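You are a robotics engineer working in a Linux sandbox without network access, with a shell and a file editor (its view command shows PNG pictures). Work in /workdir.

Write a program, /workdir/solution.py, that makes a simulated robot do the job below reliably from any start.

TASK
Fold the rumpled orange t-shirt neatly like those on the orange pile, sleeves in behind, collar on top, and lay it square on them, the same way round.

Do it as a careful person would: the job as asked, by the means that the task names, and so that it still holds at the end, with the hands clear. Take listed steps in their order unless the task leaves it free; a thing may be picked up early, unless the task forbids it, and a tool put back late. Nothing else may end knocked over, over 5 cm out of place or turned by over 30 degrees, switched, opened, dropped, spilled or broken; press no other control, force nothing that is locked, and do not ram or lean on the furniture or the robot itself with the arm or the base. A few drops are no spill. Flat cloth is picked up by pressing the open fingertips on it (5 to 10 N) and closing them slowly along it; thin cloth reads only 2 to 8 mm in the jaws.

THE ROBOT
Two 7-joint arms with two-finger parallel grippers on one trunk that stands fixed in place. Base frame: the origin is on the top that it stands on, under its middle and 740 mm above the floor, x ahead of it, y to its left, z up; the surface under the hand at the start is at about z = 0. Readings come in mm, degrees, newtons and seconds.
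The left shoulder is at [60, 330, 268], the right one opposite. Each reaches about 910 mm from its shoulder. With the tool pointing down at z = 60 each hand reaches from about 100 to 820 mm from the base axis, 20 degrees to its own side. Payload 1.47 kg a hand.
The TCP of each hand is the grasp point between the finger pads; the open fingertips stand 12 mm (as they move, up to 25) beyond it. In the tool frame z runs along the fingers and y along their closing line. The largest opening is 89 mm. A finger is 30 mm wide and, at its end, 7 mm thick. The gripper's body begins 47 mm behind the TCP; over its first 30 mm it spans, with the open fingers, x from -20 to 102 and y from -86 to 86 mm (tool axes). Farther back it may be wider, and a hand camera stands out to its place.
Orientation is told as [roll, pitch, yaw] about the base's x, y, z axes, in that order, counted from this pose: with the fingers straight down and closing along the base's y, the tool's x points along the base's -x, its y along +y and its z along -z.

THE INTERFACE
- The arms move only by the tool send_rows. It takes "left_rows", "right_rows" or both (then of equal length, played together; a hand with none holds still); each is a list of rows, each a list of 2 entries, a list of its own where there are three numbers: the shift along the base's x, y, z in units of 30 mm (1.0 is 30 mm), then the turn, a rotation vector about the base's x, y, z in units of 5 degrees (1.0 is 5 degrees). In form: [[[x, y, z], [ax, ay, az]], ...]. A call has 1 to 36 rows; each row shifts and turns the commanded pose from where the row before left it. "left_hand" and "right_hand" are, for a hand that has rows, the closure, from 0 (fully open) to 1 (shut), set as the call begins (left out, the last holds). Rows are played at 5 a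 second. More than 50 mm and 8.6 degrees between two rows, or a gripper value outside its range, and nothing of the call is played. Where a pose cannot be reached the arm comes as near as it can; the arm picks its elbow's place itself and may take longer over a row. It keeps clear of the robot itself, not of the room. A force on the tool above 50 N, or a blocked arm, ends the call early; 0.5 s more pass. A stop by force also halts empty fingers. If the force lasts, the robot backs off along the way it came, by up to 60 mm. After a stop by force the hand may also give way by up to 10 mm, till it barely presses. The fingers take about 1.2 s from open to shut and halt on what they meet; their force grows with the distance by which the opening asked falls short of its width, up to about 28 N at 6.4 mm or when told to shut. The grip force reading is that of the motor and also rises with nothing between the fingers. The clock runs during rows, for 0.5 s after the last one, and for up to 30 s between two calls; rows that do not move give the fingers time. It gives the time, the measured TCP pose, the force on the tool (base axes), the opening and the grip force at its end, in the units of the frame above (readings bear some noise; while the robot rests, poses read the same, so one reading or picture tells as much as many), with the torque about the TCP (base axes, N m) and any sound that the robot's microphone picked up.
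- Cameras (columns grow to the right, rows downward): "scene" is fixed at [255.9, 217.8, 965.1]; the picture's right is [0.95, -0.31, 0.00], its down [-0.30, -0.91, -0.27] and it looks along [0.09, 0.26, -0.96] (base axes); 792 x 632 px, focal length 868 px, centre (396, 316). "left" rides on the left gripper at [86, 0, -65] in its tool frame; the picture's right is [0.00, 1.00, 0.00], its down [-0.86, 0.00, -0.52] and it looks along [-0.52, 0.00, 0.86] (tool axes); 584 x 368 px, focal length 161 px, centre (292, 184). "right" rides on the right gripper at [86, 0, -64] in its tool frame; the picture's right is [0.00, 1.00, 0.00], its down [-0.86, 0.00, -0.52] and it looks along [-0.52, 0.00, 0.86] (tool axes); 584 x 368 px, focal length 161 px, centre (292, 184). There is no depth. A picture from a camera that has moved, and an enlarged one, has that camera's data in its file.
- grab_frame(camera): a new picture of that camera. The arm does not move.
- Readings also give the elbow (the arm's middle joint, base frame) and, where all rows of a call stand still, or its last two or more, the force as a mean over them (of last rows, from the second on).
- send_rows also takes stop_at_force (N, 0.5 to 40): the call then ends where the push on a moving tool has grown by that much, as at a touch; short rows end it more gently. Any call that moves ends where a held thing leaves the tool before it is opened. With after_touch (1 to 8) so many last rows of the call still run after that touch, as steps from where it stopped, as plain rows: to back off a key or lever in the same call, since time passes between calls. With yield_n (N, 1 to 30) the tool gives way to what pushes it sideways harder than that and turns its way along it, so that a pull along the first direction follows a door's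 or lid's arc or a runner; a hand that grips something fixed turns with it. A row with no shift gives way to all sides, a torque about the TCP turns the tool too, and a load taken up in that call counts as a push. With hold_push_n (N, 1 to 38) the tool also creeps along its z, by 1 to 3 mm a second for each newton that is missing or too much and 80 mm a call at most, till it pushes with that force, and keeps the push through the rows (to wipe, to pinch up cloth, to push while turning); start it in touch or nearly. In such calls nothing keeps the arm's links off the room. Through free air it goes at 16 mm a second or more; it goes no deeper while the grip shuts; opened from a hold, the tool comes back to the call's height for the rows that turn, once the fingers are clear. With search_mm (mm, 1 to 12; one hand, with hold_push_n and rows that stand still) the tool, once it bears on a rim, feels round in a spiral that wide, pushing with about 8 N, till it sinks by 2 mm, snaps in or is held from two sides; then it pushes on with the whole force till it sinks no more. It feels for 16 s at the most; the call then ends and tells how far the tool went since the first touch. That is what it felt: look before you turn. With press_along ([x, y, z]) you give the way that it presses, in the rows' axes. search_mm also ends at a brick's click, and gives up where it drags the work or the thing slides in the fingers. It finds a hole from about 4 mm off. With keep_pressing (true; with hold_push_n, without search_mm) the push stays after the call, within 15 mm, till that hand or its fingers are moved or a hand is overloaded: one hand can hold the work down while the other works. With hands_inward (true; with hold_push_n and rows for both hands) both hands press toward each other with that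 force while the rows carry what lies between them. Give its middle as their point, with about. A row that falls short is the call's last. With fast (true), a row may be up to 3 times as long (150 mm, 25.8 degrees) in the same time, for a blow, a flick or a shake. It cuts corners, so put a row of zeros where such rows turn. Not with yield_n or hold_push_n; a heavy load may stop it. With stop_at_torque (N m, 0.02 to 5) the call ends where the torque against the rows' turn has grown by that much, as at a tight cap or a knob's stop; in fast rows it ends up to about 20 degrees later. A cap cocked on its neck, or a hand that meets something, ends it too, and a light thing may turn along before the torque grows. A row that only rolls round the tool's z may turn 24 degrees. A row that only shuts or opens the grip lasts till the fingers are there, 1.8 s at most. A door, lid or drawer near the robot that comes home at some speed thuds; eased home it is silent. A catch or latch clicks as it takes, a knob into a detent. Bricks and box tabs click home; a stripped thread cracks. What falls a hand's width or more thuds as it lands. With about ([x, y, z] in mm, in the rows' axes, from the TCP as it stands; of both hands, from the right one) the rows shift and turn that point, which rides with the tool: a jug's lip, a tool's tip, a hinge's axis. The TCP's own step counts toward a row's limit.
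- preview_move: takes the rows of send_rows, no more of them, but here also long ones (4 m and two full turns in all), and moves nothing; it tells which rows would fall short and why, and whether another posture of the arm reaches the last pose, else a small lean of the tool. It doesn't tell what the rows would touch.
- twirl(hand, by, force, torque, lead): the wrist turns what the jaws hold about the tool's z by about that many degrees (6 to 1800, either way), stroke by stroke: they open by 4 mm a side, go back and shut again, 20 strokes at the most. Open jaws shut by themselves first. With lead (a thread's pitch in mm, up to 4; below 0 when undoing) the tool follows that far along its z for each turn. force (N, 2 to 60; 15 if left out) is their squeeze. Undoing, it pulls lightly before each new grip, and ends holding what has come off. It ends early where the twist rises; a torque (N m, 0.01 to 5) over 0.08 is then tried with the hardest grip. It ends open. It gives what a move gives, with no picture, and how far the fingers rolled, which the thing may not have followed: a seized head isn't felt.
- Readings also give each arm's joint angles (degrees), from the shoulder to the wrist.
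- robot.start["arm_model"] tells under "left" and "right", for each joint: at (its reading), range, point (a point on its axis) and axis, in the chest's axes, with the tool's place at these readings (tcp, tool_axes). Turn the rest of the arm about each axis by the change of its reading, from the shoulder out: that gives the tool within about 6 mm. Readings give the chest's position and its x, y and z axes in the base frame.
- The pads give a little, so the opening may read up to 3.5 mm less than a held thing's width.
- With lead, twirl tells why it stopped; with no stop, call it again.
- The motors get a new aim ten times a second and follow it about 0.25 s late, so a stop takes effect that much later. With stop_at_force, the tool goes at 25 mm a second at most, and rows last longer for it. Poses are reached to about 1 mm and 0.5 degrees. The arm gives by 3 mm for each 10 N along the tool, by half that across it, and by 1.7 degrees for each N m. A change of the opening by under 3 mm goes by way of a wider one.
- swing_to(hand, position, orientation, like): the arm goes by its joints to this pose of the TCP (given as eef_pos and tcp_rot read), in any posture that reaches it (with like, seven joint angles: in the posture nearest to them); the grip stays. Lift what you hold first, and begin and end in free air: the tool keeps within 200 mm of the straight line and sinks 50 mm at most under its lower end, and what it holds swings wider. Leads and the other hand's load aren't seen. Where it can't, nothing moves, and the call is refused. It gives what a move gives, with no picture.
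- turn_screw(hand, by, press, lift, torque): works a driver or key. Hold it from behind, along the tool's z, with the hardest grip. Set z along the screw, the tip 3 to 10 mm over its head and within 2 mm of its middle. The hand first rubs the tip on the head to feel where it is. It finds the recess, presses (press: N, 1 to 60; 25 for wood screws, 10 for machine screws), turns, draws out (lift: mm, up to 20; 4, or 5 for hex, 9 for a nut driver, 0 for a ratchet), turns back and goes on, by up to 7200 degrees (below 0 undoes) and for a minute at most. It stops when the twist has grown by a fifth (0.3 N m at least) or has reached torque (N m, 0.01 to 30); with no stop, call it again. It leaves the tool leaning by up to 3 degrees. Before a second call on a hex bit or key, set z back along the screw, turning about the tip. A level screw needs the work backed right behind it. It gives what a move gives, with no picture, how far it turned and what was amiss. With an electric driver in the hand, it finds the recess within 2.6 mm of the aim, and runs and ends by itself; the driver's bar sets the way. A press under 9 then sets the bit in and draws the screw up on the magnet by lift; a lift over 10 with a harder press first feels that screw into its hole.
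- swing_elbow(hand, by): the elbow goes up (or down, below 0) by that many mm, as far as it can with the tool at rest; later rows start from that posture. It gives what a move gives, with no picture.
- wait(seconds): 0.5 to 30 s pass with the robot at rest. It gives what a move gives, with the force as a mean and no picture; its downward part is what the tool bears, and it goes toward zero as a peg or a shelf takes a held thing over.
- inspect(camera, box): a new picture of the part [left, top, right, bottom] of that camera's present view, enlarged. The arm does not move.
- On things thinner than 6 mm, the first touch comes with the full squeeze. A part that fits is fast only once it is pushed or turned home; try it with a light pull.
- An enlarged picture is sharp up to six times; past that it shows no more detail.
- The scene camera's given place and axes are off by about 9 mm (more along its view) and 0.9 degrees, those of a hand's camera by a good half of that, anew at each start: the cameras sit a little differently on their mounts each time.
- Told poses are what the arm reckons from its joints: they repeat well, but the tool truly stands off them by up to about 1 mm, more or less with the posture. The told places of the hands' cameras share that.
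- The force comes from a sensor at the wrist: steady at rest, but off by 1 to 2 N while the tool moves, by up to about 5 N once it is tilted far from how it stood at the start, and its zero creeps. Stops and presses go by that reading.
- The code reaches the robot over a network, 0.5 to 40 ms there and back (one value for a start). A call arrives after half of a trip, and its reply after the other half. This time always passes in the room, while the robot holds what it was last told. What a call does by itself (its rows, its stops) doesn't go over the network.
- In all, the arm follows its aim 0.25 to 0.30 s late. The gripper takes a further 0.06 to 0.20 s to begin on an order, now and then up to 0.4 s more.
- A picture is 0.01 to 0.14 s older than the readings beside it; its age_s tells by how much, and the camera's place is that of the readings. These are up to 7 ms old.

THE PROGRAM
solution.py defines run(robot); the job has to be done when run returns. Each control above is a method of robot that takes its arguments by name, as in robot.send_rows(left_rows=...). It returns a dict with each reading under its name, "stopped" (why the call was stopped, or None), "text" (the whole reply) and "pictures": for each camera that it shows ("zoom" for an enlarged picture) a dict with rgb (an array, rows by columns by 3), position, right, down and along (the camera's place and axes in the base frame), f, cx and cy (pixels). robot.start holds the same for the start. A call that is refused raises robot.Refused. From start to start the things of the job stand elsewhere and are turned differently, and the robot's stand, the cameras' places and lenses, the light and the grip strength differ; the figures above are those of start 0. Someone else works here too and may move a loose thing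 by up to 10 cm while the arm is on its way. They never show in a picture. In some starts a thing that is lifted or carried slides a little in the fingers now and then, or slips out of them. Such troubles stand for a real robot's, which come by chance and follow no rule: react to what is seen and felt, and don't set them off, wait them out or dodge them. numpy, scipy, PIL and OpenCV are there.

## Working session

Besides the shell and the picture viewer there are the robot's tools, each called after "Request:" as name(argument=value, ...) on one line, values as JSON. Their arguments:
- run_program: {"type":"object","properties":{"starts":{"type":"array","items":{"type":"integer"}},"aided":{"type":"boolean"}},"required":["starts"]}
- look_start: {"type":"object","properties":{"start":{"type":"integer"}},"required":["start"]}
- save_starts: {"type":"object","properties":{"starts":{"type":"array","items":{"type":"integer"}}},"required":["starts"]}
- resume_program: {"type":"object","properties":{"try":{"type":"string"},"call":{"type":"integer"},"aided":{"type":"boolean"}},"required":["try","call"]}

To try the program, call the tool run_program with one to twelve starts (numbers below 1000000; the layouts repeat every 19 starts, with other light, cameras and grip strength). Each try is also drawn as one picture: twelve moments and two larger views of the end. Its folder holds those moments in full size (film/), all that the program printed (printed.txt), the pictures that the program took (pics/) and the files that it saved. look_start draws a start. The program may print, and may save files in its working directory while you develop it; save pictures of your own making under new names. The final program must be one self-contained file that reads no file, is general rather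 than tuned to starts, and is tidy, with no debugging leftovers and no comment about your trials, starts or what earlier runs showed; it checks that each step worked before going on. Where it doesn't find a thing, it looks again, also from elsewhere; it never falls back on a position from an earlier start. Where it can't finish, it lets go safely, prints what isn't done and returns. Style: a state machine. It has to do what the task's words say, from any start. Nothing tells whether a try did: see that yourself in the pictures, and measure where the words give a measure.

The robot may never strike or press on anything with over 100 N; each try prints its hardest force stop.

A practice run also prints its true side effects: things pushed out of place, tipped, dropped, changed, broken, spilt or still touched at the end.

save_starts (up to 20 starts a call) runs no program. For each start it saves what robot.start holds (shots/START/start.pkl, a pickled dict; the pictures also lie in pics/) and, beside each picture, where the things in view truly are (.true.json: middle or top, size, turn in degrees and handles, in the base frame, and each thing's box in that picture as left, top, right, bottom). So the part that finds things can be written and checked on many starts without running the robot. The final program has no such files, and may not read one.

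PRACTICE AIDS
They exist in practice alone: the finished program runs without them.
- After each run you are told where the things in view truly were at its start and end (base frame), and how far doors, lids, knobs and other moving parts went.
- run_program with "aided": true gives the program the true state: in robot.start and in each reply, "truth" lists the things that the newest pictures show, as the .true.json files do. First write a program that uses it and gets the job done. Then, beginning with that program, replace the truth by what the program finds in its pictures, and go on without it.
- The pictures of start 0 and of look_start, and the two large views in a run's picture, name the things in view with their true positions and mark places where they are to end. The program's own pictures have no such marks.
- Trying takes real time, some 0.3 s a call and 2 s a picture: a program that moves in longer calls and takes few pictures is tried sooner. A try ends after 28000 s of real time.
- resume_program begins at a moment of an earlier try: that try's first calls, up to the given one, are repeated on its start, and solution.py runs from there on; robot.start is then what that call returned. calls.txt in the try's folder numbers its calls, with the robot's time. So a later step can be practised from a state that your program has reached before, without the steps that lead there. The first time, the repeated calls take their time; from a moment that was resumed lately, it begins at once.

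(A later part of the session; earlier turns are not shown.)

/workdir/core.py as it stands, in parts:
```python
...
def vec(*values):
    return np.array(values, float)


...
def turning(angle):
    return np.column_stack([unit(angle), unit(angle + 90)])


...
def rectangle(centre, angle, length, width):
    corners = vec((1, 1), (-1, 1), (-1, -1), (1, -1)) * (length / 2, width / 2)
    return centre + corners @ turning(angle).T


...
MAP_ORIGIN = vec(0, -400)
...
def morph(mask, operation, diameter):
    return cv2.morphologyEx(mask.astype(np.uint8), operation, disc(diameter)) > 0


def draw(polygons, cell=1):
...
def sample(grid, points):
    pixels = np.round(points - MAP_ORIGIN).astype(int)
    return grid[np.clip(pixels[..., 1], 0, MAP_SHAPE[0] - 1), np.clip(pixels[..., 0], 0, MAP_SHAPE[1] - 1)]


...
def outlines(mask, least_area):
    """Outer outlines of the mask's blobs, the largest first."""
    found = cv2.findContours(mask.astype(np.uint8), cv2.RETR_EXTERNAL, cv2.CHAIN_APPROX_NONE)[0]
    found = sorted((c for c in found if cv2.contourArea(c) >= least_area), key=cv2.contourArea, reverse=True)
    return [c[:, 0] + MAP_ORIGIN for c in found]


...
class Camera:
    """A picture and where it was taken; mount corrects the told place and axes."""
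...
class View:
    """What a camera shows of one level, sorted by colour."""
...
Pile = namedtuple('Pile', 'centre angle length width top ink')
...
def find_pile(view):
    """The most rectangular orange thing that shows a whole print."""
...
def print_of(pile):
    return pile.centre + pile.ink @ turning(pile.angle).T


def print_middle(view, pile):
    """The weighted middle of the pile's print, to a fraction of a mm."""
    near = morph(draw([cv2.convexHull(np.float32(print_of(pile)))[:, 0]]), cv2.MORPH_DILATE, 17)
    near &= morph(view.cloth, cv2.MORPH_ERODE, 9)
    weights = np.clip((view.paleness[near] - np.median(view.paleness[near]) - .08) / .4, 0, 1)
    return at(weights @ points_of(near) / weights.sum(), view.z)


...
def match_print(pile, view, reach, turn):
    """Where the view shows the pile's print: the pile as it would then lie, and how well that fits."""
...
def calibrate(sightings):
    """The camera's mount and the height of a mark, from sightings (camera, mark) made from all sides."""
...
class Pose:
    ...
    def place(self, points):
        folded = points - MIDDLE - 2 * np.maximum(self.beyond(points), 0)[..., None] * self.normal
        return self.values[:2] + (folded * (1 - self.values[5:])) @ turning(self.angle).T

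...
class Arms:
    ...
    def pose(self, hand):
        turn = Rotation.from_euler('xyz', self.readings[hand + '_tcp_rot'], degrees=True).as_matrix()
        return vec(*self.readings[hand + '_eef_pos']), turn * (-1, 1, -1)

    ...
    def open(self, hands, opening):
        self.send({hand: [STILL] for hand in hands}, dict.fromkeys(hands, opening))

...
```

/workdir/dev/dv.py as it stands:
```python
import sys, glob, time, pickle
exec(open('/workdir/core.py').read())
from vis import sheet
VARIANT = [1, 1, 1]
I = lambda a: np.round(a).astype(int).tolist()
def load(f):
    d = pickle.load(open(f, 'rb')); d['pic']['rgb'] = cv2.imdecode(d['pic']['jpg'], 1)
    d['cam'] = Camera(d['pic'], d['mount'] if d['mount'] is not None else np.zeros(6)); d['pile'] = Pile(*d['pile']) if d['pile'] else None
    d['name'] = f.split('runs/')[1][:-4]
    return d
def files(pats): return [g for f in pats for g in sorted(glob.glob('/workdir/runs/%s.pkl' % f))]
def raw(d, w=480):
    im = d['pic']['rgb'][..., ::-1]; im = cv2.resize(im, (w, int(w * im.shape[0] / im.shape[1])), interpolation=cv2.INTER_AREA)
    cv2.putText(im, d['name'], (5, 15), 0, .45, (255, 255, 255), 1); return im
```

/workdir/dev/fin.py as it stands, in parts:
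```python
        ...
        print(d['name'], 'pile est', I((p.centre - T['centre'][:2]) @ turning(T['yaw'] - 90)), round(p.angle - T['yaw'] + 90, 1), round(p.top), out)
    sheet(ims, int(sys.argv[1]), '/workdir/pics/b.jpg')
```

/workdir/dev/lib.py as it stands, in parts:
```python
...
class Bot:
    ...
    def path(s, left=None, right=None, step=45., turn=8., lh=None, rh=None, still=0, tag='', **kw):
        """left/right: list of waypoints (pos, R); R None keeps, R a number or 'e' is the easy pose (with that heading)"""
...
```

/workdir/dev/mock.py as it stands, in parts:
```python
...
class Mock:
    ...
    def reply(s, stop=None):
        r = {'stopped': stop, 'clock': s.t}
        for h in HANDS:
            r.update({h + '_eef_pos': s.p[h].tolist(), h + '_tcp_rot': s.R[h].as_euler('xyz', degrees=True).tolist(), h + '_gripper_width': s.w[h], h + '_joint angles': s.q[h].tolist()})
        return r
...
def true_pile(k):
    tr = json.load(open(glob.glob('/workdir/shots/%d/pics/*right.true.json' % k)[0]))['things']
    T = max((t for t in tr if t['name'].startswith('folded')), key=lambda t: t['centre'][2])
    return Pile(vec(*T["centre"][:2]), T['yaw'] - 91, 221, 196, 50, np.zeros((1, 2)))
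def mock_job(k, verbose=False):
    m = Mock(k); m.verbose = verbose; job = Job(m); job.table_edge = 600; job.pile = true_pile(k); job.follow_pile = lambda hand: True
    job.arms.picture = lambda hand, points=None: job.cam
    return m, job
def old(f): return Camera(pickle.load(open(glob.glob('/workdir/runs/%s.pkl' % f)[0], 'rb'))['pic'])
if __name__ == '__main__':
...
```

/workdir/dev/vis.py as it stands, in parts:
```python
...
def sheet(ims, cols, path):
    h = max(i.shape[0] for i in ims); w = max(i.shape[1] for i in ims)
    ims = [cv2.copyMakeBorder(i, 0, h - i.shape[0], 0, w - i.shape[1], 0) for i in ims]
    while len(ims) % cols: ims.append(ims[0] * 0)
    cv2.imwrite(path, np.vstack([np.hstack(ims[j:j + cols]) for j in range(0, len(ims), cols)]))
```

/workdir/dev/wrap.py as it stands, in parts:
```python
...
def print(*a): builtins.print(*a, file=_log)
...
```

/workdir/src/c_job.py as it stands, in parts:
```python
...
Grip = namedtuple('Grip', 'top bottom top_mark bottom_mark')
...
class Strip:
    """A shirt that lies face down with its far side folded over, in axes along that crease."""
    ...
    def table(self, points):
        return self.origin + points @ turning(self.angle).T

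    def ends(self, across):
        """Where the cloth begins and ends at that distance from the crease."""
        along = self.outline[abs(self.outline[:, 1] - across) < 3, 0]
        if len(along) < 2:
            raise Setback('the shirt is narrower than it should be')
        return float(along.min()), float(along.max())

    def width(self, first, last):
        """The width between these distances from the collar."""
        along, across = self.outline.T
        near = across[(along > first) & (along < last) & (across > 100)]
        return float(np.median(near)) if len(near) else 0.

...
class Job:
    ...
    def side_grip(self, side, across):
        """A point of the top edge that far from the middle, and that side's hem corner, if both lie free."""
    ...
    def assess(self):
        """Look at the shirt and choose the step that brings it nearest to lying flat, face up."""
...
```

Request:
run_program(starts=[96,97,98,99,101,102,103,106,107,108,110,113])

```text
start 96: the program ran to its end; ended at 315 s after 134 calls; force stops 0; side effects: none; picture: runs/049_start96/film.png
truly, at the start (base frame, mm): orange t-shirt middle [392.0, 481.0, 35.0], its own corners (two of the hem, then the upper outer ends) [[397.0, 562.0, 2.0], [415.0, 486.0, 1.0], [294.0, 464.0, 1.0], [465.0, 542.0, 3.0]], the middle of its top edge [339.0, 390.0, 2.0], 17% lying open; folded orange t-shirt middle [346.0, -26.0, 40.0], turned 114.0 degrees; folded orange t-shirt middle [338.0, -35.0, 19.0], turned 111.0 degrees; shirt board middle [342.0, -30.0, 5.0], turned 113.0 degrees
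truly, at the end (base frame, mm): orange t-shirt middle [358.0, -17.0, 63.0], its own corners (two of the hem, then the upper outer ends) [[260.0, -107.0, 55.0], [227.0, -24.0, 55.0], [350.0, -73.0, 69.0], [343.0, 36.0, 58.0]], the middle of its top edge [256.0, -88.0, 57.0], 27% lying open; folded orange t-shirt middle [346.0, -26.0, 40.0], turned 114.0 degrees; folded orange t-shirt middle [338.0, -35.0, 19.0], turned 111.0 degrees; shirt board middle [342.0, -30.0, 5.0], turned 113.0 degrees
The shirt lies folded on the pile.

start 97: the program ran to its end; ended at 733 s after 289 calls; force stops 0; side effects: none; picture: runs/049_start97/film.png
truly, at the start (base frame, mm): orange t-shirt middle [392.0, 481.0, 35.0], its own corners (two of the hem, then the upper outer ends) [[397.0, 562.0, 2.0], [415.0, 486.0, 1.0], [294.0, 464.0, 1.0], [465.0, 542.0, 3.0]], the middle of its top edge [339.0, 390.0, 2.0], 17% lying open; folded orange t-shirt middle [315.0, 50.0, 40.0], turned 113.0 degrees; folded orange t-shirt middle [307.0, 40.0, 19.0], turned 110.0 degrees; shirt board middle [311.0, 45.0, 5.0], turned 112.0 degrees; red terry cloth middle [223.0, 747.0, 20.0], its own corners [[233.0, 721.0, 3.0], [119.0, 722.0, 3.0], [110.0, 750.0, 3.0], [306.0, 680.0, 3.0]], 26% lying open
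truly, at the end (base frame, mm): orange t-shirt middle [311.0, 53.0, 64.0], its own corners (two of the hem, then the upper outer ends) [[223.0, -40.0, 53.0], [176.0, 84.0, 52.0], [303.0, 5.0, 69.0], [286.0, 71.0, 52.0]], the middle of its top edge [202.0, 8.0, 55.0], 27% lying open; folded orange t-shirt middle [314.0, 50.0, 40.0], turned 113.0 degrees; folded orange t-shirt middle [307.0, 40.0, 19.0], turned 110.0 degrees; shirt board middle [311.0, 45.0, 5.0], turned 112.0 degrees
check: it has the wrong size
fold_in_half: the shirt lies in pleats
The shirt lies folded on the pile.

start 98: the program ran to its end; ended at 300 s after 130 calls; force stops 0; side effects: none; picture: runs/049_start98/film.png
truly, at the start (base frame, mm): orange t-shirt middle [392.0, 481.0, 35.0], its own corners (two of the hem, then the upper outer ends) [[397.0, 562.0, 2.0], [415.0, 486.0, 1.0], [294.0, 464.0, 1.0], [465.0, 542.0, 3.0]], the middle of its top edge [339.0, 390.0, 2.0], 17% lying open; folded orange t-shirt middle [358.0, -48.0, 40.0], turned 79.0 degrees; folded orange t-shirt middle [349.0, -44.0, 19.0], turned 76.0 degrees; shirt board middle [352.0, -49.0, 5.0], turned 78.0 degrees
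truly, at the end (base frame, mm): orange t-shirt middle [367.0, -45.0, 62.0], its own corners (two of the hem, then the upper outer ends) [[244.0, -58.0, 55.0], [256.0, 25.0, 57.0], [336.0, -90.0, 68.0], [369.0, -10.0, 51.0]], the middle of its top edge [248.0, -23.0, 61.0], 27% lying open; folded orange t-shirt middle [358.0, -48.0, 40.0], turned 79.0 degrees; folded orange t-shirt middle [349.0, -44.0, 19.0], turned 76.0 degrees; shirt board middle [352.0, -49.0, 5.0], turned 78.0 degrees
The shirt lies folded on the pile.

start 99: the program ran to its end; ended at 311 s after 136 calls; force stops 0; side effects: none; picture: runs/049_start99/film.png
truly, at the start (base frame, mm): orange t-shirt middle [392.0, 481.0, 35.0], its own corners (two of the hem, then the upper outer ends) [[397.0, 562.0, 2.0], [415.0, 486.0, 1.0], [294.0, 464.0, 1.0], [465.0, 542.0, 3.0]], the middle of its top edge [339.0, 390.0, 2.0], 17% lying open; folded orange t-shirt middle [317.0, 61.0, 40.0], turned 115.0 degrees; folded orange t-shirt middle [310.0, 52.0, 19.0], turned 113.0 degrees; shirt board middle [314.0, 56.0, 5.0], turned 114.0 degrees; red terry cloth middle [223.0, 747.0, 20.0], its own corners [[233.0, 721.0, 3.0], [119.0, 722.0, 3.0], [110.0, 750.0, 3.0], [306.0, 680.0, 3.0]], 26% lying open
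truly, at the end (base frame, mm): orange t-shirt middle [327.0, 70.0, 65.0], its own corners (two of the hem, then the upper outer ends) [[348.0, 49.0, 66.0], [186.0, 106.0, 51.0], [311.0, 14.0, 80.0], [320.0, 99.0, 51.0]], the middle of its top edge [212.0, 7.0, 53.0], 28% lying open; folded orange t-shirt middle [317.0, 61.0, 40.0], turned 115.0 degrees; shirt board middle [314.0, 56.0, 5.0], turned 114.0 degrees
The shirt lies folded on the pile.

start 101: the program ran to its end; ended at 582 s after 269 calls; force stops 0; side effects: none; picture: runs/049_start101/film.png
truly, at the start (base frame, mm): orange t-shirt middle [392.0, 481.0, 35.0], its own corners (two of the hem, then the upper outer ends) [[397.0, 562.0, 2.0], [415.0, 486.0, 1.0], [294.0, 464.0, 1.0], [465.0, 542.0, 3.0]], the middle of its top edge [339.0, 390.0, 2.0], 17% lying open; folded orange t-shirt middle [310.0, -67.0, 40.0], turned 63.0 degrees; folded orange t-shirt middle [300.0, -72.0, 19.0], turned 60.0 degrees; shirt board middle [304.0, -67.0, 5.0], turned 62.0 degrees
truly, at the end (base frame, mm): orange t-shirt middle [317.0, -73.0, 64.0], its own corners (two of the hem, then the upper outer ends) [[193.0, -48.0, 59.0], [248.0, 60.0, 57.0], [272.0, -96.0, 73.0], [335.0, -62.0, 56.0]], the middle of its top edge [205.0, -28.0, 58.0], 28% lying open; folded orange t-shirt middle [310.0, -67.0, 40.0], turned 63.0 degrees; folded orange t-shirt middle [300.0, -72.0, 19.0], turned 60.0 degrees; shirt board middle [304.0, -67.0, 5.0], turned 62.0 degrees
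fold_in_half: the crease does not run along the shirt
The shirt lies folded on the pile.

start 102: the program ran to its end; ended at 563 s after 253 calls; force stops 0; side effects: none; picture: runs/049_start102/film.png
truly, at the start (base frame, mm): orange t-shirt middle [392.0, 481.0, 35.0], its own corners (two of the hem, then the upper outer ends) [[397.0, 562.0, 2.0], [415.0, 486.0, 1.0], [294.0, 464.0, 1.0], [465.0, 542.0, 3.0]], the middle of its top edge [339.0, 390.0, 2.0], 17% lying open; folded orange t-shirt middle [316.0, -52.0, 40.0], turned 113.0 degrees; folded orange t-shirt middle [308.0, -62.0, 19.0], turned 111.0 degrees; shirt board middle [312.0, -57.0, 5.0], turned 112.0 degrees
truly, at the end (base frame, mm): orange t-shirt middle [317.0, -50.0, 64.0], its own corners (two of the hem, then the upper outer ends) [[225.0, -126.0, 56.0], [206.0, -49.0, 59.0], [294.0, -103.0, 71.0], [300.0, -19.0, 51.0]], the middle of its top edge [208.0, -102.0, 61.0], 26% lying open; folded orange t-shirt middle [316.0, -52.0, 40.0], turned 113.0 degrees; folded orange t-shirt middle [308.0, -62.0, 19.0], turned 111.0 degrees; shirt board middle [312.0, -57.0, 5.0], turned 112.0 degrees
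The shirt lies folded on the pile.

start 103: the program ran to its end; ended at 370 s after 158 calls; force stops 0; side effects: none; picture: runs/049_start103/film.png
truly, at the start (base frame, mm): orange t-shirt middle [392.0, 481.0, 35.0], its own corners (two of the hem, then the upper outer ends) [[397.0, 562.0, 2.0], [415.0, 486.0, 1.0], [294.0, 464.0, 1.0], [465.0, 542.0, 3.0]], the middle of its top edge [339.0, 390.0, 2.0], 17% lying open; folded orange t-shirt middle [343.0, 25.0, 40.0], turned 79.0 degrees; folded orange t-shirt middle [333.0, 29.0, 19.0], turned 76.0 degrees; shirt board middle [337.0, 24.0, 5.0], turned 78.0 degrees; red terry cloth middle [223.0, 747.0, 20.0], its own corners [[233.0, 721.0, 3.0], [119.0, 722.0, 3.0], [110.0, 750.0, 3.0], [306.0, 680.0, 3.0]], 26% lying open
truly, at the end (base frame, mm): orange t-shirt middle [346.0, 25.0, 66.0], its own corners (two of the hem, then the upper outer ends) [[256.0, 42.0, 55.0], [276.0, 130.0, 52.0], [298.0, -16.0, 78.0], [342.0, 47.0, 54.0]], the middle of its top edge [220.0, 49.0, 50.0], 28% lying open; folded orange t-shirt middle [343.0, 25.0, 40.0], turned 79.0 degrees; folded orange t-shirt middle [333.0, 29.0, 19.0], turned 76.0 degrees; shirt board middle [337.0, 24.0, 5.0], turned 78.0 degrees
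The shirt lies folded on the pile.

start 106: the program ran to its end; ended at 309 s after 133 calls; force stops 0; side effects: none; picture: runs/049_start106/film.png
truly, at the start (base frame, mm): orange t-shirt middle [392.0, 481.0, 35.0], its own corners (two of the hem, then the upper outer ends) [[397.0, 562.0, 2.0], [415.0, 486.0, 1.0], [294.0, 464.0, 1.0], [465.0, 542.0, 3.0]], the middle of its top edge [339.0, 390.0, 2.0], 17% lying open; folded orange t-shirt middle [356.0, 28.0, 40.0], turned 74.0 degrees; folded orange t-shirt middle [346.0, 29.0, 19.0], turned 72.0 degrees; shirt board middle [350.0, 27.0, 5.0], turned 73.0 degrees; red terry cloth middle [223.0, 747.0, 20.0], its own corners [[233.0, 721.0, 3.0], [119.0, 722.0, 3.0], [110.0, 750.0, 3.0], [305.0, 680.0, 3.0]], 26% lying open
truly, at the end (base frame, mm): orange t-shirt middle [370.0, 23.0, 62.0], its own corners (two of the hem, then the upper outer ends) [[267.0, 14.0, 54.0], [273.0, 124.0, 53.0], [327.0, -3.0, 66.0], [388.0, 36.0, 55.0]], the middle of its top edge [240.0, 42.0, 52.0], 29% lying open; folded orange t-shirt middle [356.0, 28.0, 40.0], turned 74.0 degrees; folded orange t-shirt middle [346.0, 29.0, 19.0], turned 72.0 degrees; shirt board middle [350.0, 27.0, 5.0], turned 73.0 degrees
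The shirt lies folded on the pile.

start 107: the program ran to its end; ended at 1557 s after 613 calls; force stops 0; side effects: none; picture: runs/049_start107/film.png
truly, at the start (base frame, mm): orange t-shirt middle [392.0, 481.0, 35.0], its own corners (two of the hem, then the upper outer ends) [[397.0, 562.0, 2.0], [415.0, 486.0, 1.0], [294.0, 464.0, 1.0], [465.0, 542.0, 3.0]], the middle of its top edge [339.0, 390.0, 2.0], 17% lying open; folded orange t-shirt middle [341.0, 109.0, 40.0], turned 82.0 degrees; folded orange t-shirt middle [331.0, 114.0, 19.0], turned 79.0 degrees; shirt board middle [335.0, 107.0, 5.0], turned 80.0 degrees; red terry cloth middle [223.0, 747.0, 20.0], its own corners [[233.0, 721.0, 3.0], [119.0, 722.0, 3.0], [110.0, 750.0, 3.0], [306.0, 680.0, 3.0]], 26% lying open
truly, at the end (base frame, mm): orange t-shirt middle [476.0, 370.0, 8.0], its own corners (two of the hem, then the upper outer ends) [[289.0, 489.0, 2.0], [528.0, 674.0, 6.0], [322.0, 379.0, 5.0], [428.0, 170.0, 63.0]], the middle of its top edge [522.0, 181.0, 23.0], 56% lying open; folded orange t-shirt middle [341.0, 109.0, 40.0], turned 82.0 degrees; folded orange t-shirt middle [331.0, 114.0, 19.0], turned 79.0 degrees; shirt board middle [335.0, 107.0, 5.0], turned 80.0 degrees
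shake_out: the left hand caught no cloth
fold_in_half: the crease does not run along the shirt
turn_over: the right hand fell short: None
fold_in_half: the collar would not be in the middle
fold_in_half: the crease does not run along the shirt
Not done: the shirt does not lie neatly folded on the pile (it could not be spread out and folded in time).

start 108: the program ran to its end; ended at 347 s after 146 calls; force stops 0; side effects: none; picture: runs/049_start108/film.png
truly, at the start (base frame, mm): orange t-shirt middle [392.0, 481.0, 35.0], its own corners (two of the hem, then the upper outer ends) [[397.0, 562.0, 2.0], [415.0, 486.0, 1.0], [294.0, 464.0, 1.0], [465.0, 542.0, 3.0]], the middle of its top edge [339.0, 390.0, 2.0], 17% lying open; folded orange t-shirt middle [333.0, 48.0, 40.0], turned 103.0 degrees; folded orange t-shirt middle [322.0, 36.0, 19.0], turned 101.0 degrees; shirt board middle [328.0, 44.0, 5.0], turned 102.0 degrees
truly, at the end (base frame, mm): orange t-shirt middle [339.0, 52.0, 63.0], its own corners (two of the hem, then the upper outer ends) [[237.0, -4.0, 55.0], [214.0, 94.0, 52.0], [310.0, 5.0, 65.0], [325.0, 77.0, 51.0]], the middle of its top edge [214.0, 24.0, 55.0], 28% lying open; folded orange t-shirt middle [333.0, 48.0, 40.0], turned 103.0 degrees; folded orange t-shirt middle [322.0, 36.0, 19.0], turned 101.0 degrees; shirt board middle [328.0, 44.0, 5.0], turned 102.0 degrees
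The shirt lies folded on the pile.

start 110: the program ran to its end; ended at 296 s after 129 calls; force stops 0; side effects: none; picture: runs/049_start110/film.png
truly, at the start (base frame, mm): orange t-shirt middle [392.0, 481.0, 35.0], its own corners (two of the hem, then the upper outer ends) [[397.0, 562.0, 2.0], [415.0, 486.0, 1.0], [294.0, 464.0, 1.0], [465.0, 542.0, 3.0]], the middle of its top edge [339.0, 390.0, 2.0], 17% lying open; folded orange t-shirt middle [349.0, 22.0, 40.0], turned 69.0 degrees; folded orange t-shirt middle [339.0, 19.0, 19.0], turned 66.0 degrees; shirt board middle [343.0, 22.0, 5.0], turned 67.0 degrees; red terry cloth middle [223.0, 747.0, 20.0], its own corners [[233.0, 721.0, 3.0], [119.0, 722.0, 3.0], [110.0, 750.0, 3.0], [305.0, 680.0, 3.0]], 26% lying open
truly, at the end (base frame, mm): orange t-shirt middle [353.0, 26.0, 65.0], its own corners (two of the hem, then the upper outer ends) [[239.0, 37.0, 56.0], [263.0, 119.0, 51.0], [297.0, -2.0, 78.0], [365.0, 75.0, 53.0]], the middle of its top edge [234.0, 62.0, 58.0], 26% lying open; folded orange t-shirt middle [349.0, 22.0, 40.0], turned 69.0 degrees; folded orange t-shirt middle [339.0, 19.0, 19.0], turned 66.0 degrees; shirt board middle [343.0, 22.0, 5.0], turned 67.0 degrees
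The shirt lies folded on the pile.

start 113: the program ran to its end; ended at 371 s after 161 calls; force stops 0; side effects: none; picture: runs/049_start113/film.png
truly, at the start (base frame, mm): orange t-shirt middle [392.0, 481.0, 35.0], its own corners (two of the hem, then the upper outer ends) [[397.0, 562.0, 2.0], [415.0, 486.0, 1.0], [294.0, 464.0, 1.0], [465.0, 542.0, 3.0]], the middle of its top edge [339.0, 390.0, 2.0], 17% lying open; folded orange t-shirt middle [342.0, -25.0, 40.0], turned 103.0 degrees; folded orange t-shirt middle [331.0, -38.0, 19.0], turned 101.0 degrees; shirt board middle [337.0, -29.0, 5.0], turned 102.0 degrees; red terry cloth middle [223.0, 747.0, 20.0], its own corners [[233.0, 721.0, 3.0], [119.0, 722.0, 3.0], [110.0, 750.0, 3.0], [306.0, 680.0, 3.0]], 26% lying open
truly, at the end (base frame, mm): orange t-shirt middle [351.0, -19.0, 64.0], its own corners (two of the hem, then the upper outer ends) [[243.0, -72.0, 57.0], [214.0, 16.0, 49.0], [324.0, -80.0, 80.0], [355.0, 25.0, 55.0]], the middle of its top edge [231.0, -55.0, 61.0], 26% lying open; folded orange t-shirt middle [342.0, -25.0, 40.0], turned 103.0 degrees; folded orange t-shirt middle [331.0, -38.0, 19.0], turned 101.0 degrees; shirt board middle [337.0, -29.0, 5.0], turned 102.0 degrees
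The shirt lies folded on the pile.
```

```bash
cd /workdir/dev && cat fin.py && cat > rp.py <<'E'
"""Offline: rebuild calibration and pile from the pictures of a clean run."""
from dv import *
import json, os
def pics(run):
    out=[]
    for f in sorted(glob.glob('/workdir/runs/%s/pics/*.json'%run)):
        if f.endswith('.true.json') or '/000_' in f: continue
        out.append(f)
    return out
def pic(f):
    p=json.load(open(f)); p['rgb']=cv2.imread(f[:-5]+'.png')[...,::-1].copy()
    for k in ('position','right','down','along'): p[k]=np.array(p[k])
    return p
def setup(run):
    cache='/workdir/runs/%s/setup.pk'%run
    if os.path.exists(cache):
        d=pickle.load(open(cache,'rb')); d['pile']=Pile(*d['pile']); return d
    F=pics(run); pile=find_pile(View(Camera(pic(F[0])),40))
    def sight(f):
        view=View(Camera(pic(f)),pile.top); p,score=match_print(pile,view,110,15)
        whole=sample(morph(view.cloth&view.seen,cv2.MORPH_ERODE,15),print_of(p)).all()
        return [(view.camera,print_middle(view,p))] if score>.75 and whole else []
    mr,hr=calibrate(sum(map(sight,F[1:5]),[])); ml,hl=calibrate(sum(map(sight,F[5:10]),[]))
    pile=find_pile(View(Camera(pic(F[10]),mr),(hr+hl)/2))
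    view=View(Camera(pic(F[11]),ml),0); table=view.table[700:1100]
    d=dict(pile=tuple(pile),left=ml,right=mr,edge=float(np.flatnonzero(table.mean(0)>.2).max()))
    pickle.dump(d,open(cache,'wb')); d['pile']=pile; return d
def measure(pile,camera):
    top,score=match_print(pile,View(camera,pile.top+22),60,15)
    outline=max(outlines(View(camera,pile.top+20).cloth,0),key=lambda found:draw([found]).sum())
    along,across=((outline-pile.centre)@turning(pile.angle)).T
    body=[np.percentile(s*across[(s*across>0)&(abs(along)<85)],20) for s in (-1,1)]
    beyond=abs(across)-np.where(across<0,*body); w=np.argmax(beyond)
    shift=(top.centre-pile.centre)@turning(pile.angle)-(0,(body[1]-body[0])/2)
    rect=cv2.minAreaRect(outline.astype(np.float32))[1]
    return 'score %.2f shift %s turn %.1f body %s reach %s ends %s tuft %s rect %s'%(score,I(shift),top.angle-pile.angle,I(body),I([-across.min(),across.max()]),I([-along.min(),along.max()]),I([along[w],across[w],beyond[w]]),I(sorted(rect)))
E
cat > fin2.py <<'E'
from rp import *
from mock import true_pile
ims=[]
for run in sorted(os.path.basename(r) for pat in sys.argv[1:] for r in glob.glob('/workdir/runs/'+pat)):
    if 'Not done' in open('/workdir/runs/%s/printed.txt'%run).read(): continue
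    d=setup(run); cam=Camera(pic(pics(run)[-1]),d['right']); T=true_pile(int(run.split('start')[1])%19); pile=d['pile']
    print(run,'pile err',I(pile.centre-T.centre),'%.1f'%(pile.angle-T.angle),round(pile.top),measure(pile,cam))
    plan=cam.plan(pile.top+20); k=1.25
    R=turning(T.angle+1); A=np.column_stack([R[:,1]/k,R[:,0]/k,T.centre-MAP_ORIGIN-R@vec(185,185)])
    im=np.ascontiguousarray(cv2.warpAffine(plan,A,(int(370*k),)*2,flags=cv2.WARP_INVERSE_MAP|cv2.INTER_LINEAR)[...,::-1])
    im=cv2.convertScaleAbs(im,alpha=225/np.percentile(im[...,2],90))
    for m,c in ((0,(255,255,0)),(25,(0,0,255))):
        cv2.rectangle(im,tuple(I(k*vec(185-107.5-m,185-122-m))),tuple(I(k*vec(185+107.5+m,185+122+m))),c,1)
    cv2.putText(im,run,(3,14),0,.5,(255,255,255)); ims.append(im)
sheet(ims,4,'/workdir/pics/b.jpg')
E
python fin2.py '049_*'
```

```text
from dv import *
def pile_ortho(d, T, z, half=200, res=.6):
    ang = T['yaw'] - 90; c = vec(*T['centre'][:2])
    g = np.arange(-half, half, res); S, U = np.meshgrid(g, g, indexing='ij')
    P = c + S[..., None] * unit(ang) + U[..., None] * unit(ang + 90)
    uv = d['cam'].project(np.dstack([P, np.full(S.shape, z)])).astype('f4')
    im = cv2.remap(d['pic']['rgb'], uv[..., 0], uv[..., 1], cv2.INTER_CUBIC)[..., ::-1].copy()
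    Q = lambda s, u: (int((u + half) / res), int((s + half) / res))
    cv2.rectangle(im, Q(-122, -107.5), Q(122, 107.5), (255, 255, 0), 1)
    loc = lambda p: ((vec(*p[:2]) - c) @ turning(ang))
    out = ''
    for t in d['truth'] or []:
        if t['name'] == 'orange t-shirt':
            for n, p in zip(('H', 'H', 'S', 'S', 'N'), t['own_corners'] + [t['neck']]):
                cv2.circle(im, Q(*loc(p)), 3, (255, 255, 255), -1); cv2.putText(im, n, Q(*loc(p)), 0, .6, (255, 255, 255), 2); out += ' %s%s' % (n, I([*loc(p), p[2]]))
            out += ' box ' + str(I([loc(p) for p in t['corners']])) + ' top %d' % t['top_z']
    cv2.putText(im, d['name'], (5, 15), 0, .5, (255, 255, 255), 1)
    return im, out
def top_truth(f):
    for g in sorted(glob.glob(f.rsplit('/', 1)[0] + '/*.pkl'))[::-1] + sorted(glob.glob('/workdir/runs/02[56]_start%d/*survey_right.pkl' % (int(f.split('_start')[1].split('/')[0]) % 19))):
        tr = [t for t in pickle.load(open(g, 'rb'))['truth'] or [] if t['name'].startswith('folded') and t['centre'][2] > 30]
        if tr: return tr[0]
if __name__ == '__main__':
    ims = []
    for f in files(sys.argv[3:]):
        d = load(f); T = top_truth(f); p = d['pile']
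        if T is None: T = {'yaw': p.angle + 91.3, 'centre': p.centre + (0, 4.5)}
        im, out = pile_ortho(d, T, 62, 185, float(sys.argv[2])); ims.append(im)
        print(d['name'], 'pile est', I((p.centre - T['centre'][:2]) @ turning(T['yaw'] - 90)), round(p.angle - T['yaw'] + 90, 1), round(p.top), out)
    sheet(ims, int(sys.argv[1]), '/workdir/pics/b.jpg')
049_start101 pile err [1, -1] -0.1 45 score 0.95 shift [-5, 17] turn 4.5 body [106, 101] reach [109, 106] ends [122, 122] tuft [-92, 106, 5] rect [215, 244]
049_start102 pile err [1, 1] -0.2 45 score 0.94 shift [-16, 10] turn -3.0 body [97, 99] reach [100, 106] ends [137, 115] tuft [-91, 106, 7] rect [205, 252]
049_start103 pile err [0, 0] -0.2 50 score 0.95 shift [-10, 12] turn 0.0 body [102, 100] reach [109, 110] ends [132, 119] tuft [-46, 110, 10] rect [221, 247]
049_start106 pile err [-1, 2] 0.3 51 score 0.93 shift [-5, 15] turn 6.0 body [106, 102] reach [108, 108] ends [123, 133] tuft [63, 108, 6] rect [215, 255]
049_start108 pile err [0, 3] -0.7 52 score 0.96 shift [-8, 9] turn 0.0 body [101, 105] reach [103, 114] ends [130, 122] tuft [-71, 114, 10] rect [217, 249]
049_start110 pile err [0, 2] -0.6 45 score 0.97 shift [-14, -5] turn 3.0 body [93, 100] reach [98, 109] ends [130, 117] tuft [-84, 109, 9] rect [207, 246]
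049_start113 pile err [-1, 1] -0.7 44 score 0.97 shift [-2, 8] turn 3.0 body [96, 102] reach [99, 110] ends [125, 128] tuft [-94, 110, 8] rect [212, 248]
049_start96 pile err [0, 3] -1.2 44 score 0.98 shift [3, -14] turn 4.5 body [96, 102] reach [102, 107] ends [118, 132] tuft [-89, -102, 6] rect [209, 248]
049_start97 pile err [-1, 0] -1.0 48 score 0.94 shift [-21, 13] turn 0.0 body [102, 104] reach [109, 111] ends [139, 115] tuft [-106, -109, 7] rect [221, 252]
049_start98 pile err [1, 2] -0.2 44 score 0.97 shift [1, 7] turn 1.5 body [101, 106] reach [106, 114] ends [127, 127] tuft [106, 114, 8] rect [219, 249]
049_start99 pile err [0, 1] 0.2 50 score 0.93 shift [-7, 9] turn 6.0 body [101, 104] reach [104, 112] ends [128, 134] tuft [-76, 112, 8] rect [218, 257]
```

View /workdir/pics/b.jpg

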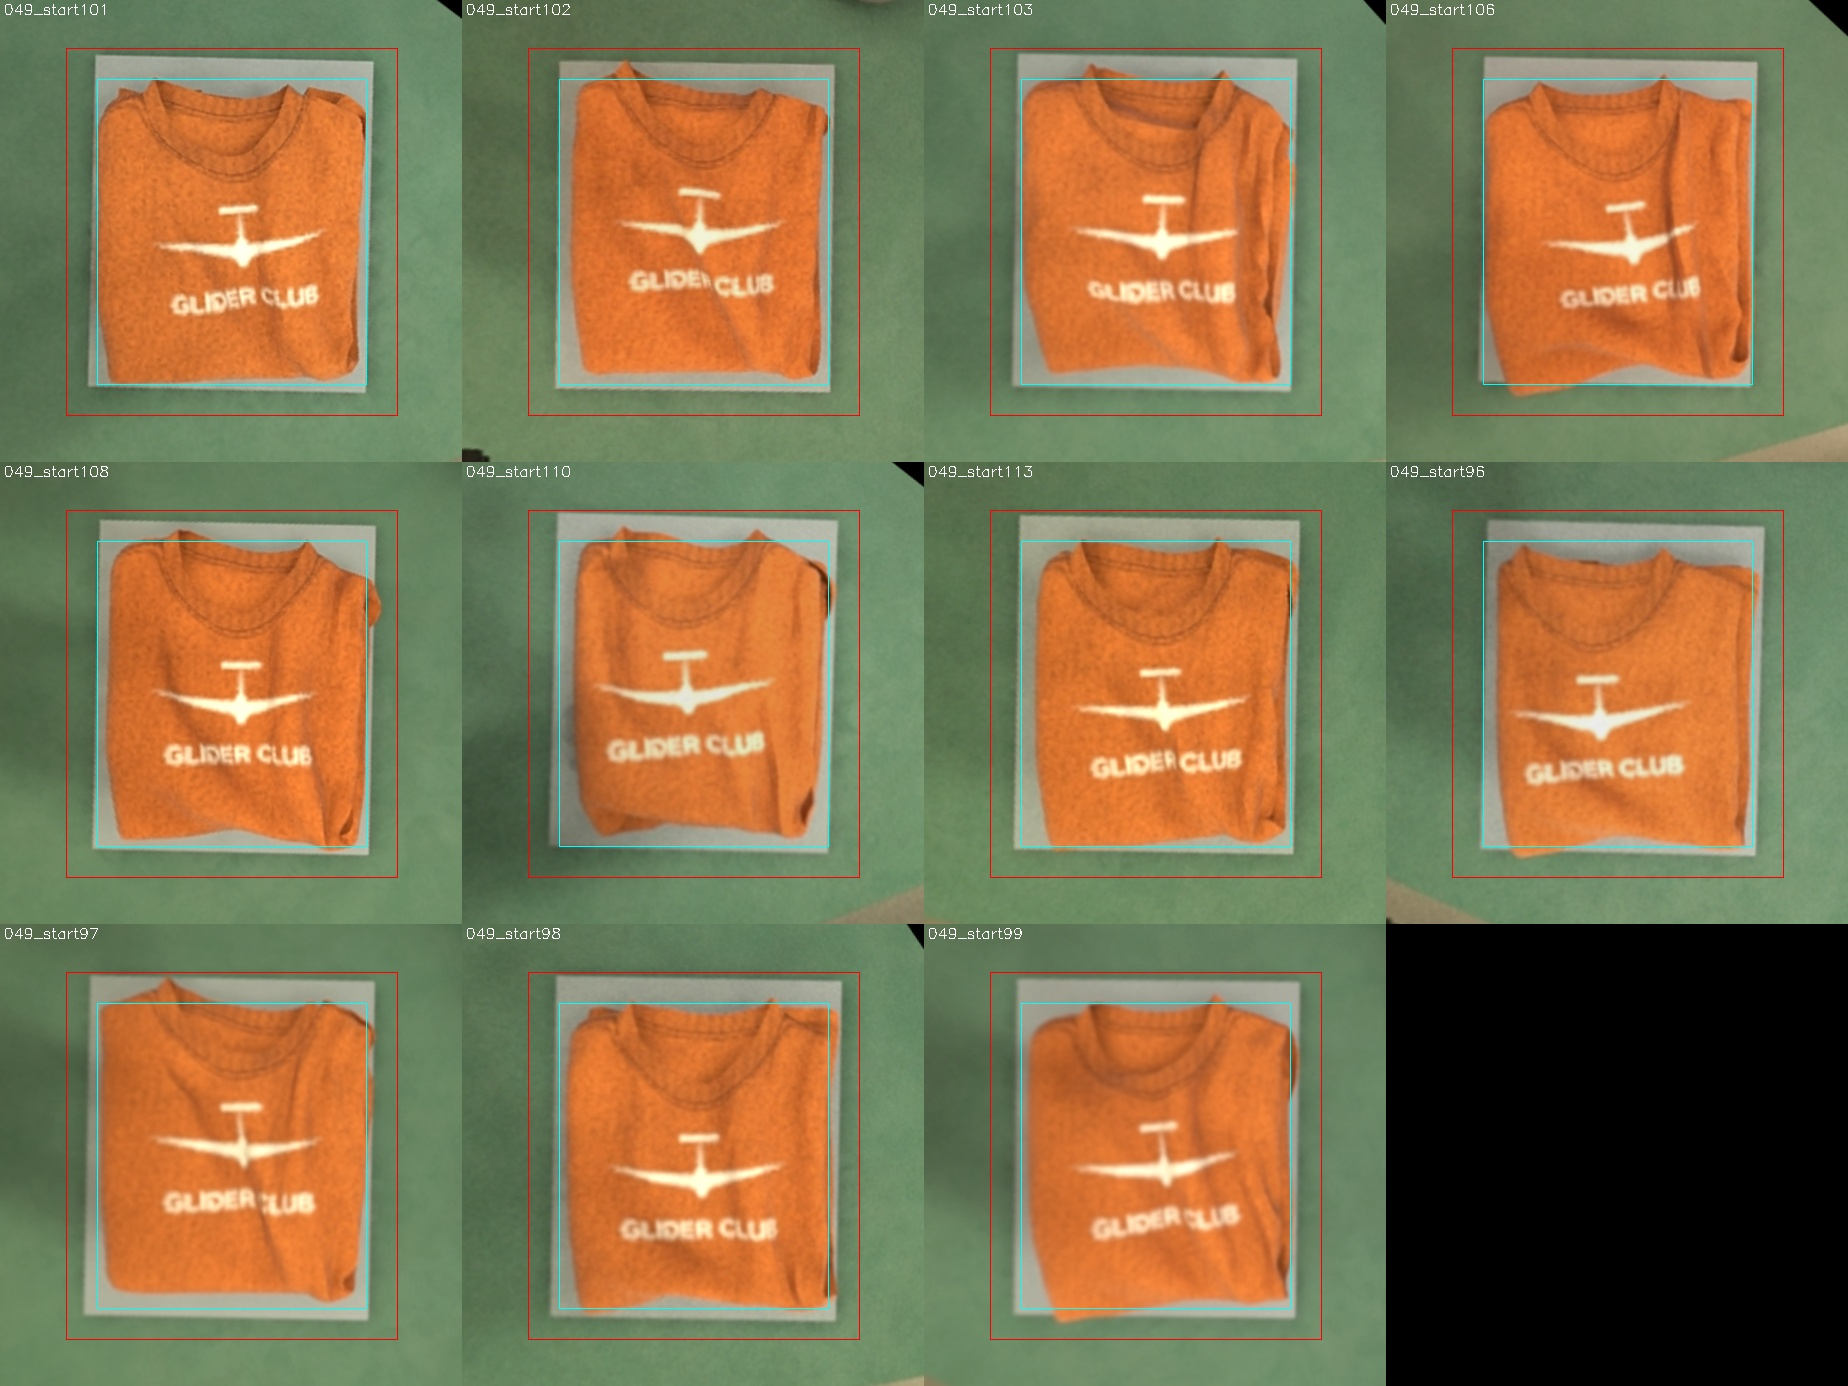

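```bash
cd /workdir/dev && cat > seq.py <<'E'
from rp import *
run=sys.argv[1]; a,b=int(sys.argv[2]),int(sys.argv[3]); k=float(sys.argv[4]) if len(sys.argv)>4 else .42
d=setup(run); ims=[]
T={int(l.split()[0]):float(l.split()[1]) for l in open('/workdir/runs/%s/calls.txt'%run)}
for f in pics(run)[12:]:
    n=int(os.path.basename(f)[:3]); p=json.load(open(f))
    if not a<=n<=b or p['position'][2]<600: continue
    plan=Camera(pic(f),d['left']).plan(3)
    im=np.ascontiguousarray(plan[480:1200,170:650].transpose(1,0,2)[...,::-1]); im=cv2.resize(im,None,fx=k,fy=k,interpolation=cv2.INTER_AREA)
    im=cv2.convertScaleAbs(im,alpha=215/np.percentile(im[...,2],90))
    cv2.putText(im,'%d %.0fs'%(n,T.get(n-1,0)),(2,12),0,.45,(255,255,255)); ims.append(im)
sheet(ims,int(2100/(720*k)),'/workdir/pics/b.jpg'); print(len(ims))
E
python seq.py 049_start107 0 700 .41
```

```text
38
```

View /workdir/pics/b.jpg

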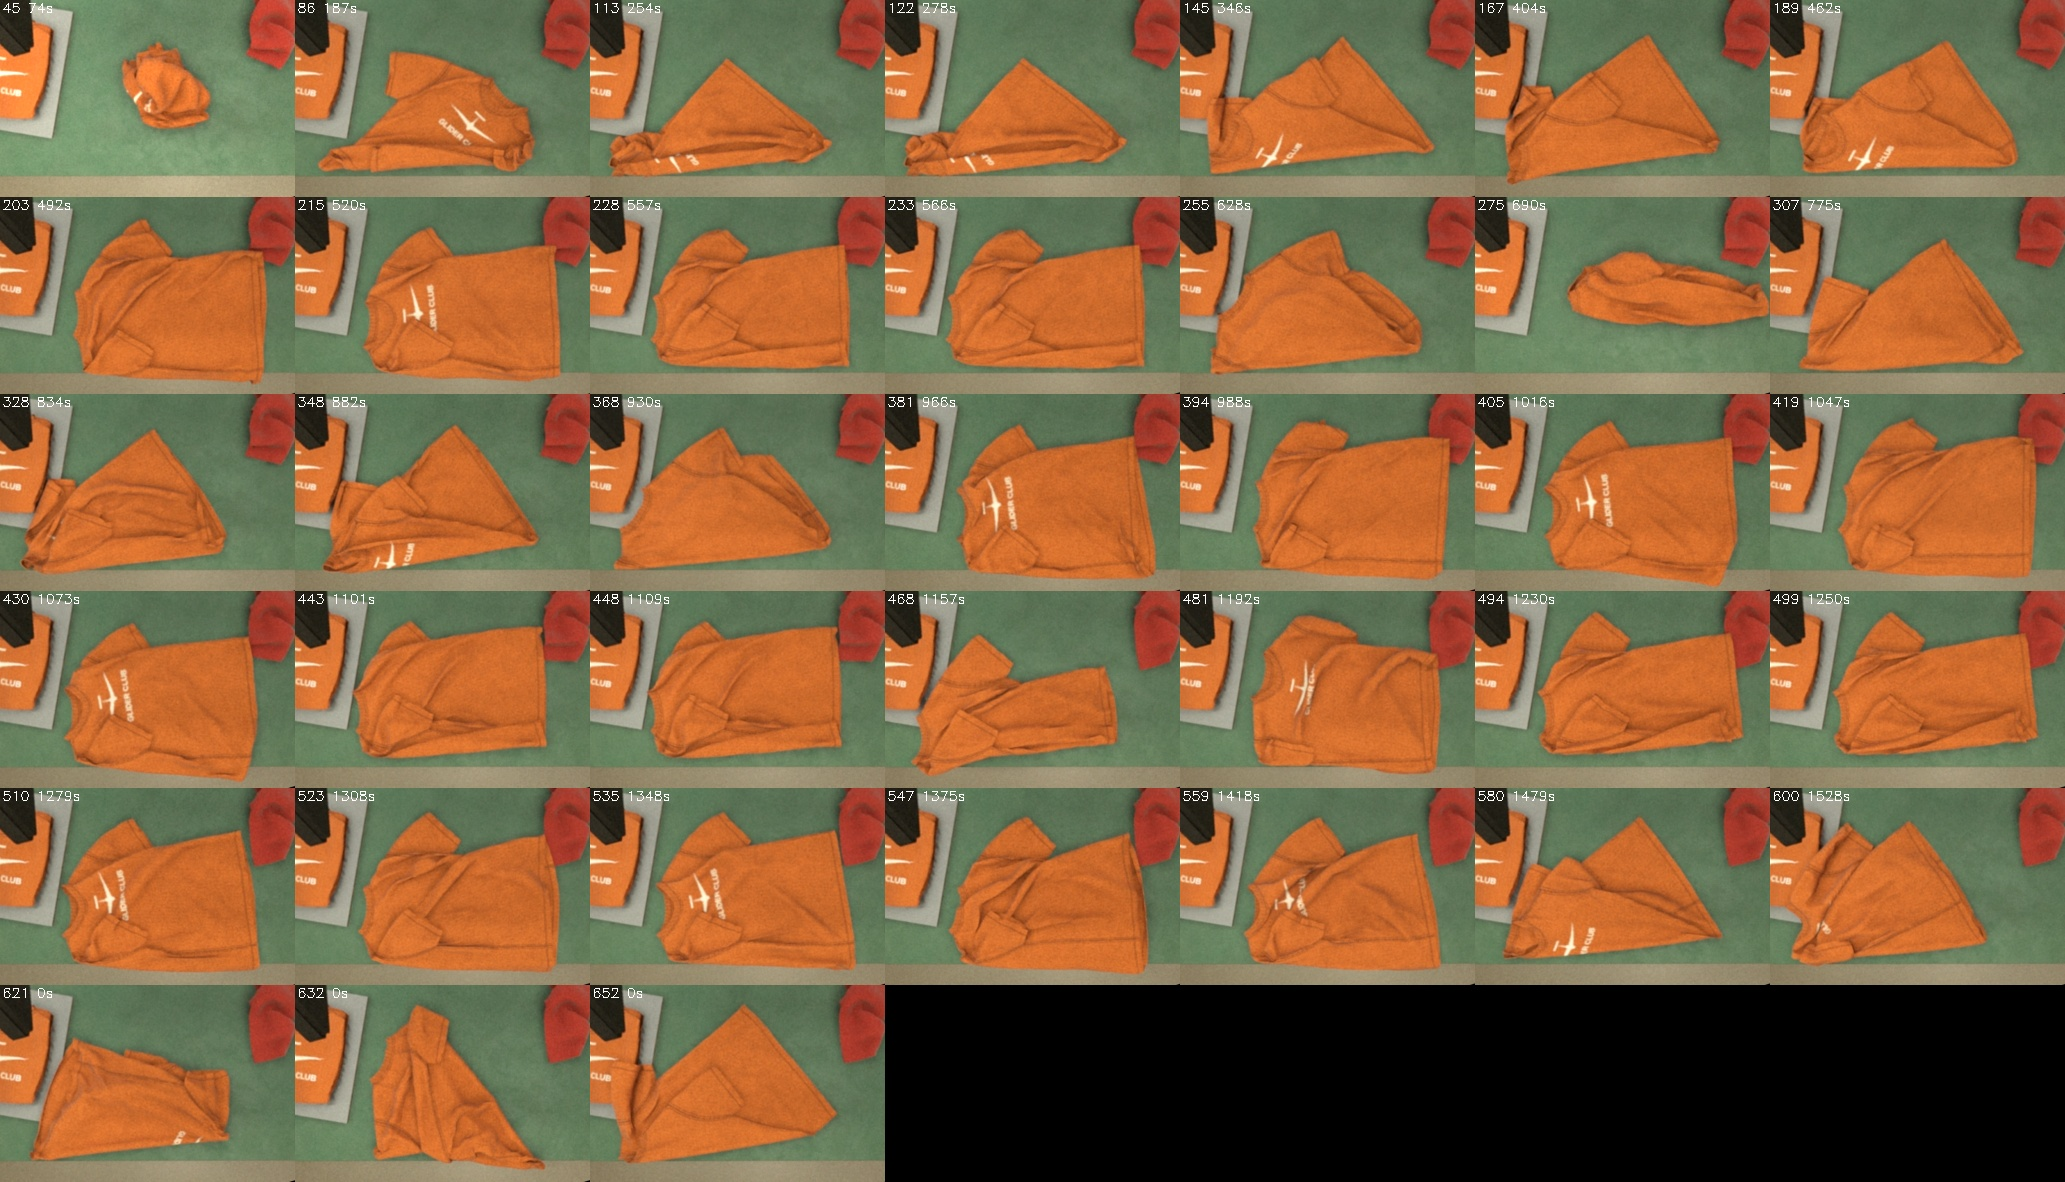

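```bash
cd /workdir/dev && ls ../runs/049_start107 && cat > t13.py <<'E'
from rp import *
from mock import *
Mock.swing_to=lambda s,**k: s.reply()
run=sys.argv[1]; d=setup(run); m,job=mock_job(int(run.split('start')[1])%19); job.pile=d['pile']; job.table_edge=d['edge']
job.withdraw=lambda:None
for n in sys.argv[2:]:
    f=glob.glob('/workdir/runs/%s/pics/%03d_*.json'%(run,int(n)))[0]; job.cam=Camera(pic(f),d['left']); job.turns=0; job.trailing=vec(-1,0); job.grip=Grip(0,0,vec(142,53),0)
    nxt=job.assess(); sh=job.shirt
    print(n,sh.area,'%.2f'%sh.fit,nxt.__name__,I(np.array(job.grip)) if isinstance(job.grip,Grip) else I(job.grip.tip), end=' ')
    if sh.pose:
        near,far=sorted((1,-1),key=lambda side:sh.pose.place(vec(side*150,150))[0])
        print('near',[a for a in (142,175,210,245) if job.side_grip(near,a)],'far',[a for a in (142,175,210,245) if job.side_grip(far,a)],end=' ')
    try:
        s=Strip(sh,90); print('| strip c%.0f'%s.collar,[round(s.width(f,f+70)) for f in range(50,420,70)],I(s.ends(16)) if len(sh.ink)<400 and sh.area>120000 else '',end='')
    except Setback: pass
    print()
E
python t13.py 049_start107 145 167 189 203 215 233 255 368 381 394 405 419 430 448 481 499 510 523 535 547 559 2>&1 | cut -c1-200
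```

```text
calls.txt
film
film.png
pics
printed.txt
setup.pk
solution.py
145 100110 0.96 shake_out [281, 471, 0] near [] far [] | strip c90 [143, 178, 214, 248, 276, 203] 
167 106667 0.97 shake_out [277, 495, 0] near [] far [] | strip c116 [165, 199, 222, 252, 288, 231] 
189 107309 0.96 turn_over [[391, 313], [559, 661], [142, 53], [164, 468]] near [142] far [] | strip c136 [161, 197, 237, 270, 296, 213] 
203 145574 0.96 turn_over [[337, 321], [320, 649], [142, 53], [164, 416]] near [142, 175, 210] far [] | strip c138 [317, 375, 323, 300, 314, 320] [36, 474]
215 144881 0.97 fold_far_side [[371, 293], [352, 663], [102, 37], [102, 432]] near [142, 175, 210, 245] far [] | strip c122 [313, 355, 301, 307, 319, 327] 
233 134261 0.93 turn_over [[347, 297], [305, 650], [142, 53], [164, 436]] near [142, 175, 210, 245] far [] | strip c122 [274, 331, 283, 270, 286, 297] [28, 492]
255 112404 0.92 turn_over [[320, 327], [505, 648], [142, 53], [164, 468]] near [142, 175, 210, 245] far [] | strip c100 [179, 260, 292, 314, 247, 172] 
368 112693 0.93 turn_over [[340, 295], [505, 644], [142, 53], [164, 468]] near [142, 175, 210, 245] far [142] | strip c76 [160, 248, 294, 304, 250, 203] 
381 146346 0.97 turn_over [[336, 315], [292, 641], [142, 53], [164, 440]] near [142, 175, 210, 245] far [] | strip c142 [328, 353, 315, 326, 338, 261] 
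394 153774 0.96 turn_over [[313, 325], [297, 643], [142, 53], [164, 392]] near [142, 175, 210, 245] far [142] | strip c142 [347, 367, 318, 328, 341, 348] [25, 465]
405 146307 0.97 turn_over [[328, 312], [296, 642], [142, 53], [164, 424]] near [142, 175, 210] far [] | strip c125 [335, 342, 316, 331, 345, 259] 
419 152091 0.96 turn_over [[328, 327], [298, 646], [142, 53], [164, 412]] near [142, 175, 210, 245] far [] | strip c142 [320, 371, 327, 322, 337, 343] [38, 474]
430 143685 0.97 fold_far_side [[355, 283], [344, 646], [102, 45], [102, 436]] near [142, 175, 210, 245] far [] | strip c124 [318, 347, 311, 325, 339, 271] 
448 131362 0.92 turn_over [[347, 279], [277, 644], [142, 53], [164, 444]] near [142, 175, 210, 245] far [142] | strip c131 [271, 320, 283, 288, 293, 293] [31, 469]
481 142396 0.95 fold_far_side [[292, 327], [374, 656], [102, 37], [102, 392]] near [142, 175, 210, 245] far [142, 175] | strip c83 [335, 363, 341, 304, 304, 222] 
499 128666 0.94 turn_over [[346, 296], [295, 641], [142, 53], [164, 424]] near [142, 175, 210, 245] far [] | strip c106 [269, 334, 271, 250, 257, 262] [17, 495]
510 144535 0.96 turn_over [[346, 293], [290, 641], [142, 53], [164, 460]] near [142, 175, 210, 245] far [] | strip c136 [316, 358, 306, 318, 334, 264] 
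523 146505 0.95 turn_over [[345, 313], [302, 642], [142, 53], [164, 440]] near [142, 175, 210, 245] far [142] | strip c130 [300, 369, 313, 296, 318, 328] [38, 487]
535 144329 0.95 turn_over [[338, 303], [292, 641], [142, 53], [164, 448]] near [142, 175, 210, 245] far [] | strip c126 [320, 361, 301, 310, 325, 253] 
547 141752 0.94 turn_over [[345, 322], [297, 642], [142, 53], [164, 452]] near [142, 175, 210, 245] far [] | strip c134 [291, 361, 308, 294, 320, 283] [30, 482]
559 135913 0.93 turn_over [[352, 321], [297, 641], [142, 53], [164, 468]] near [142, 175, 210, 245] far [] | strip c130 [300, 354, 298, 301, 325, 220] 
```

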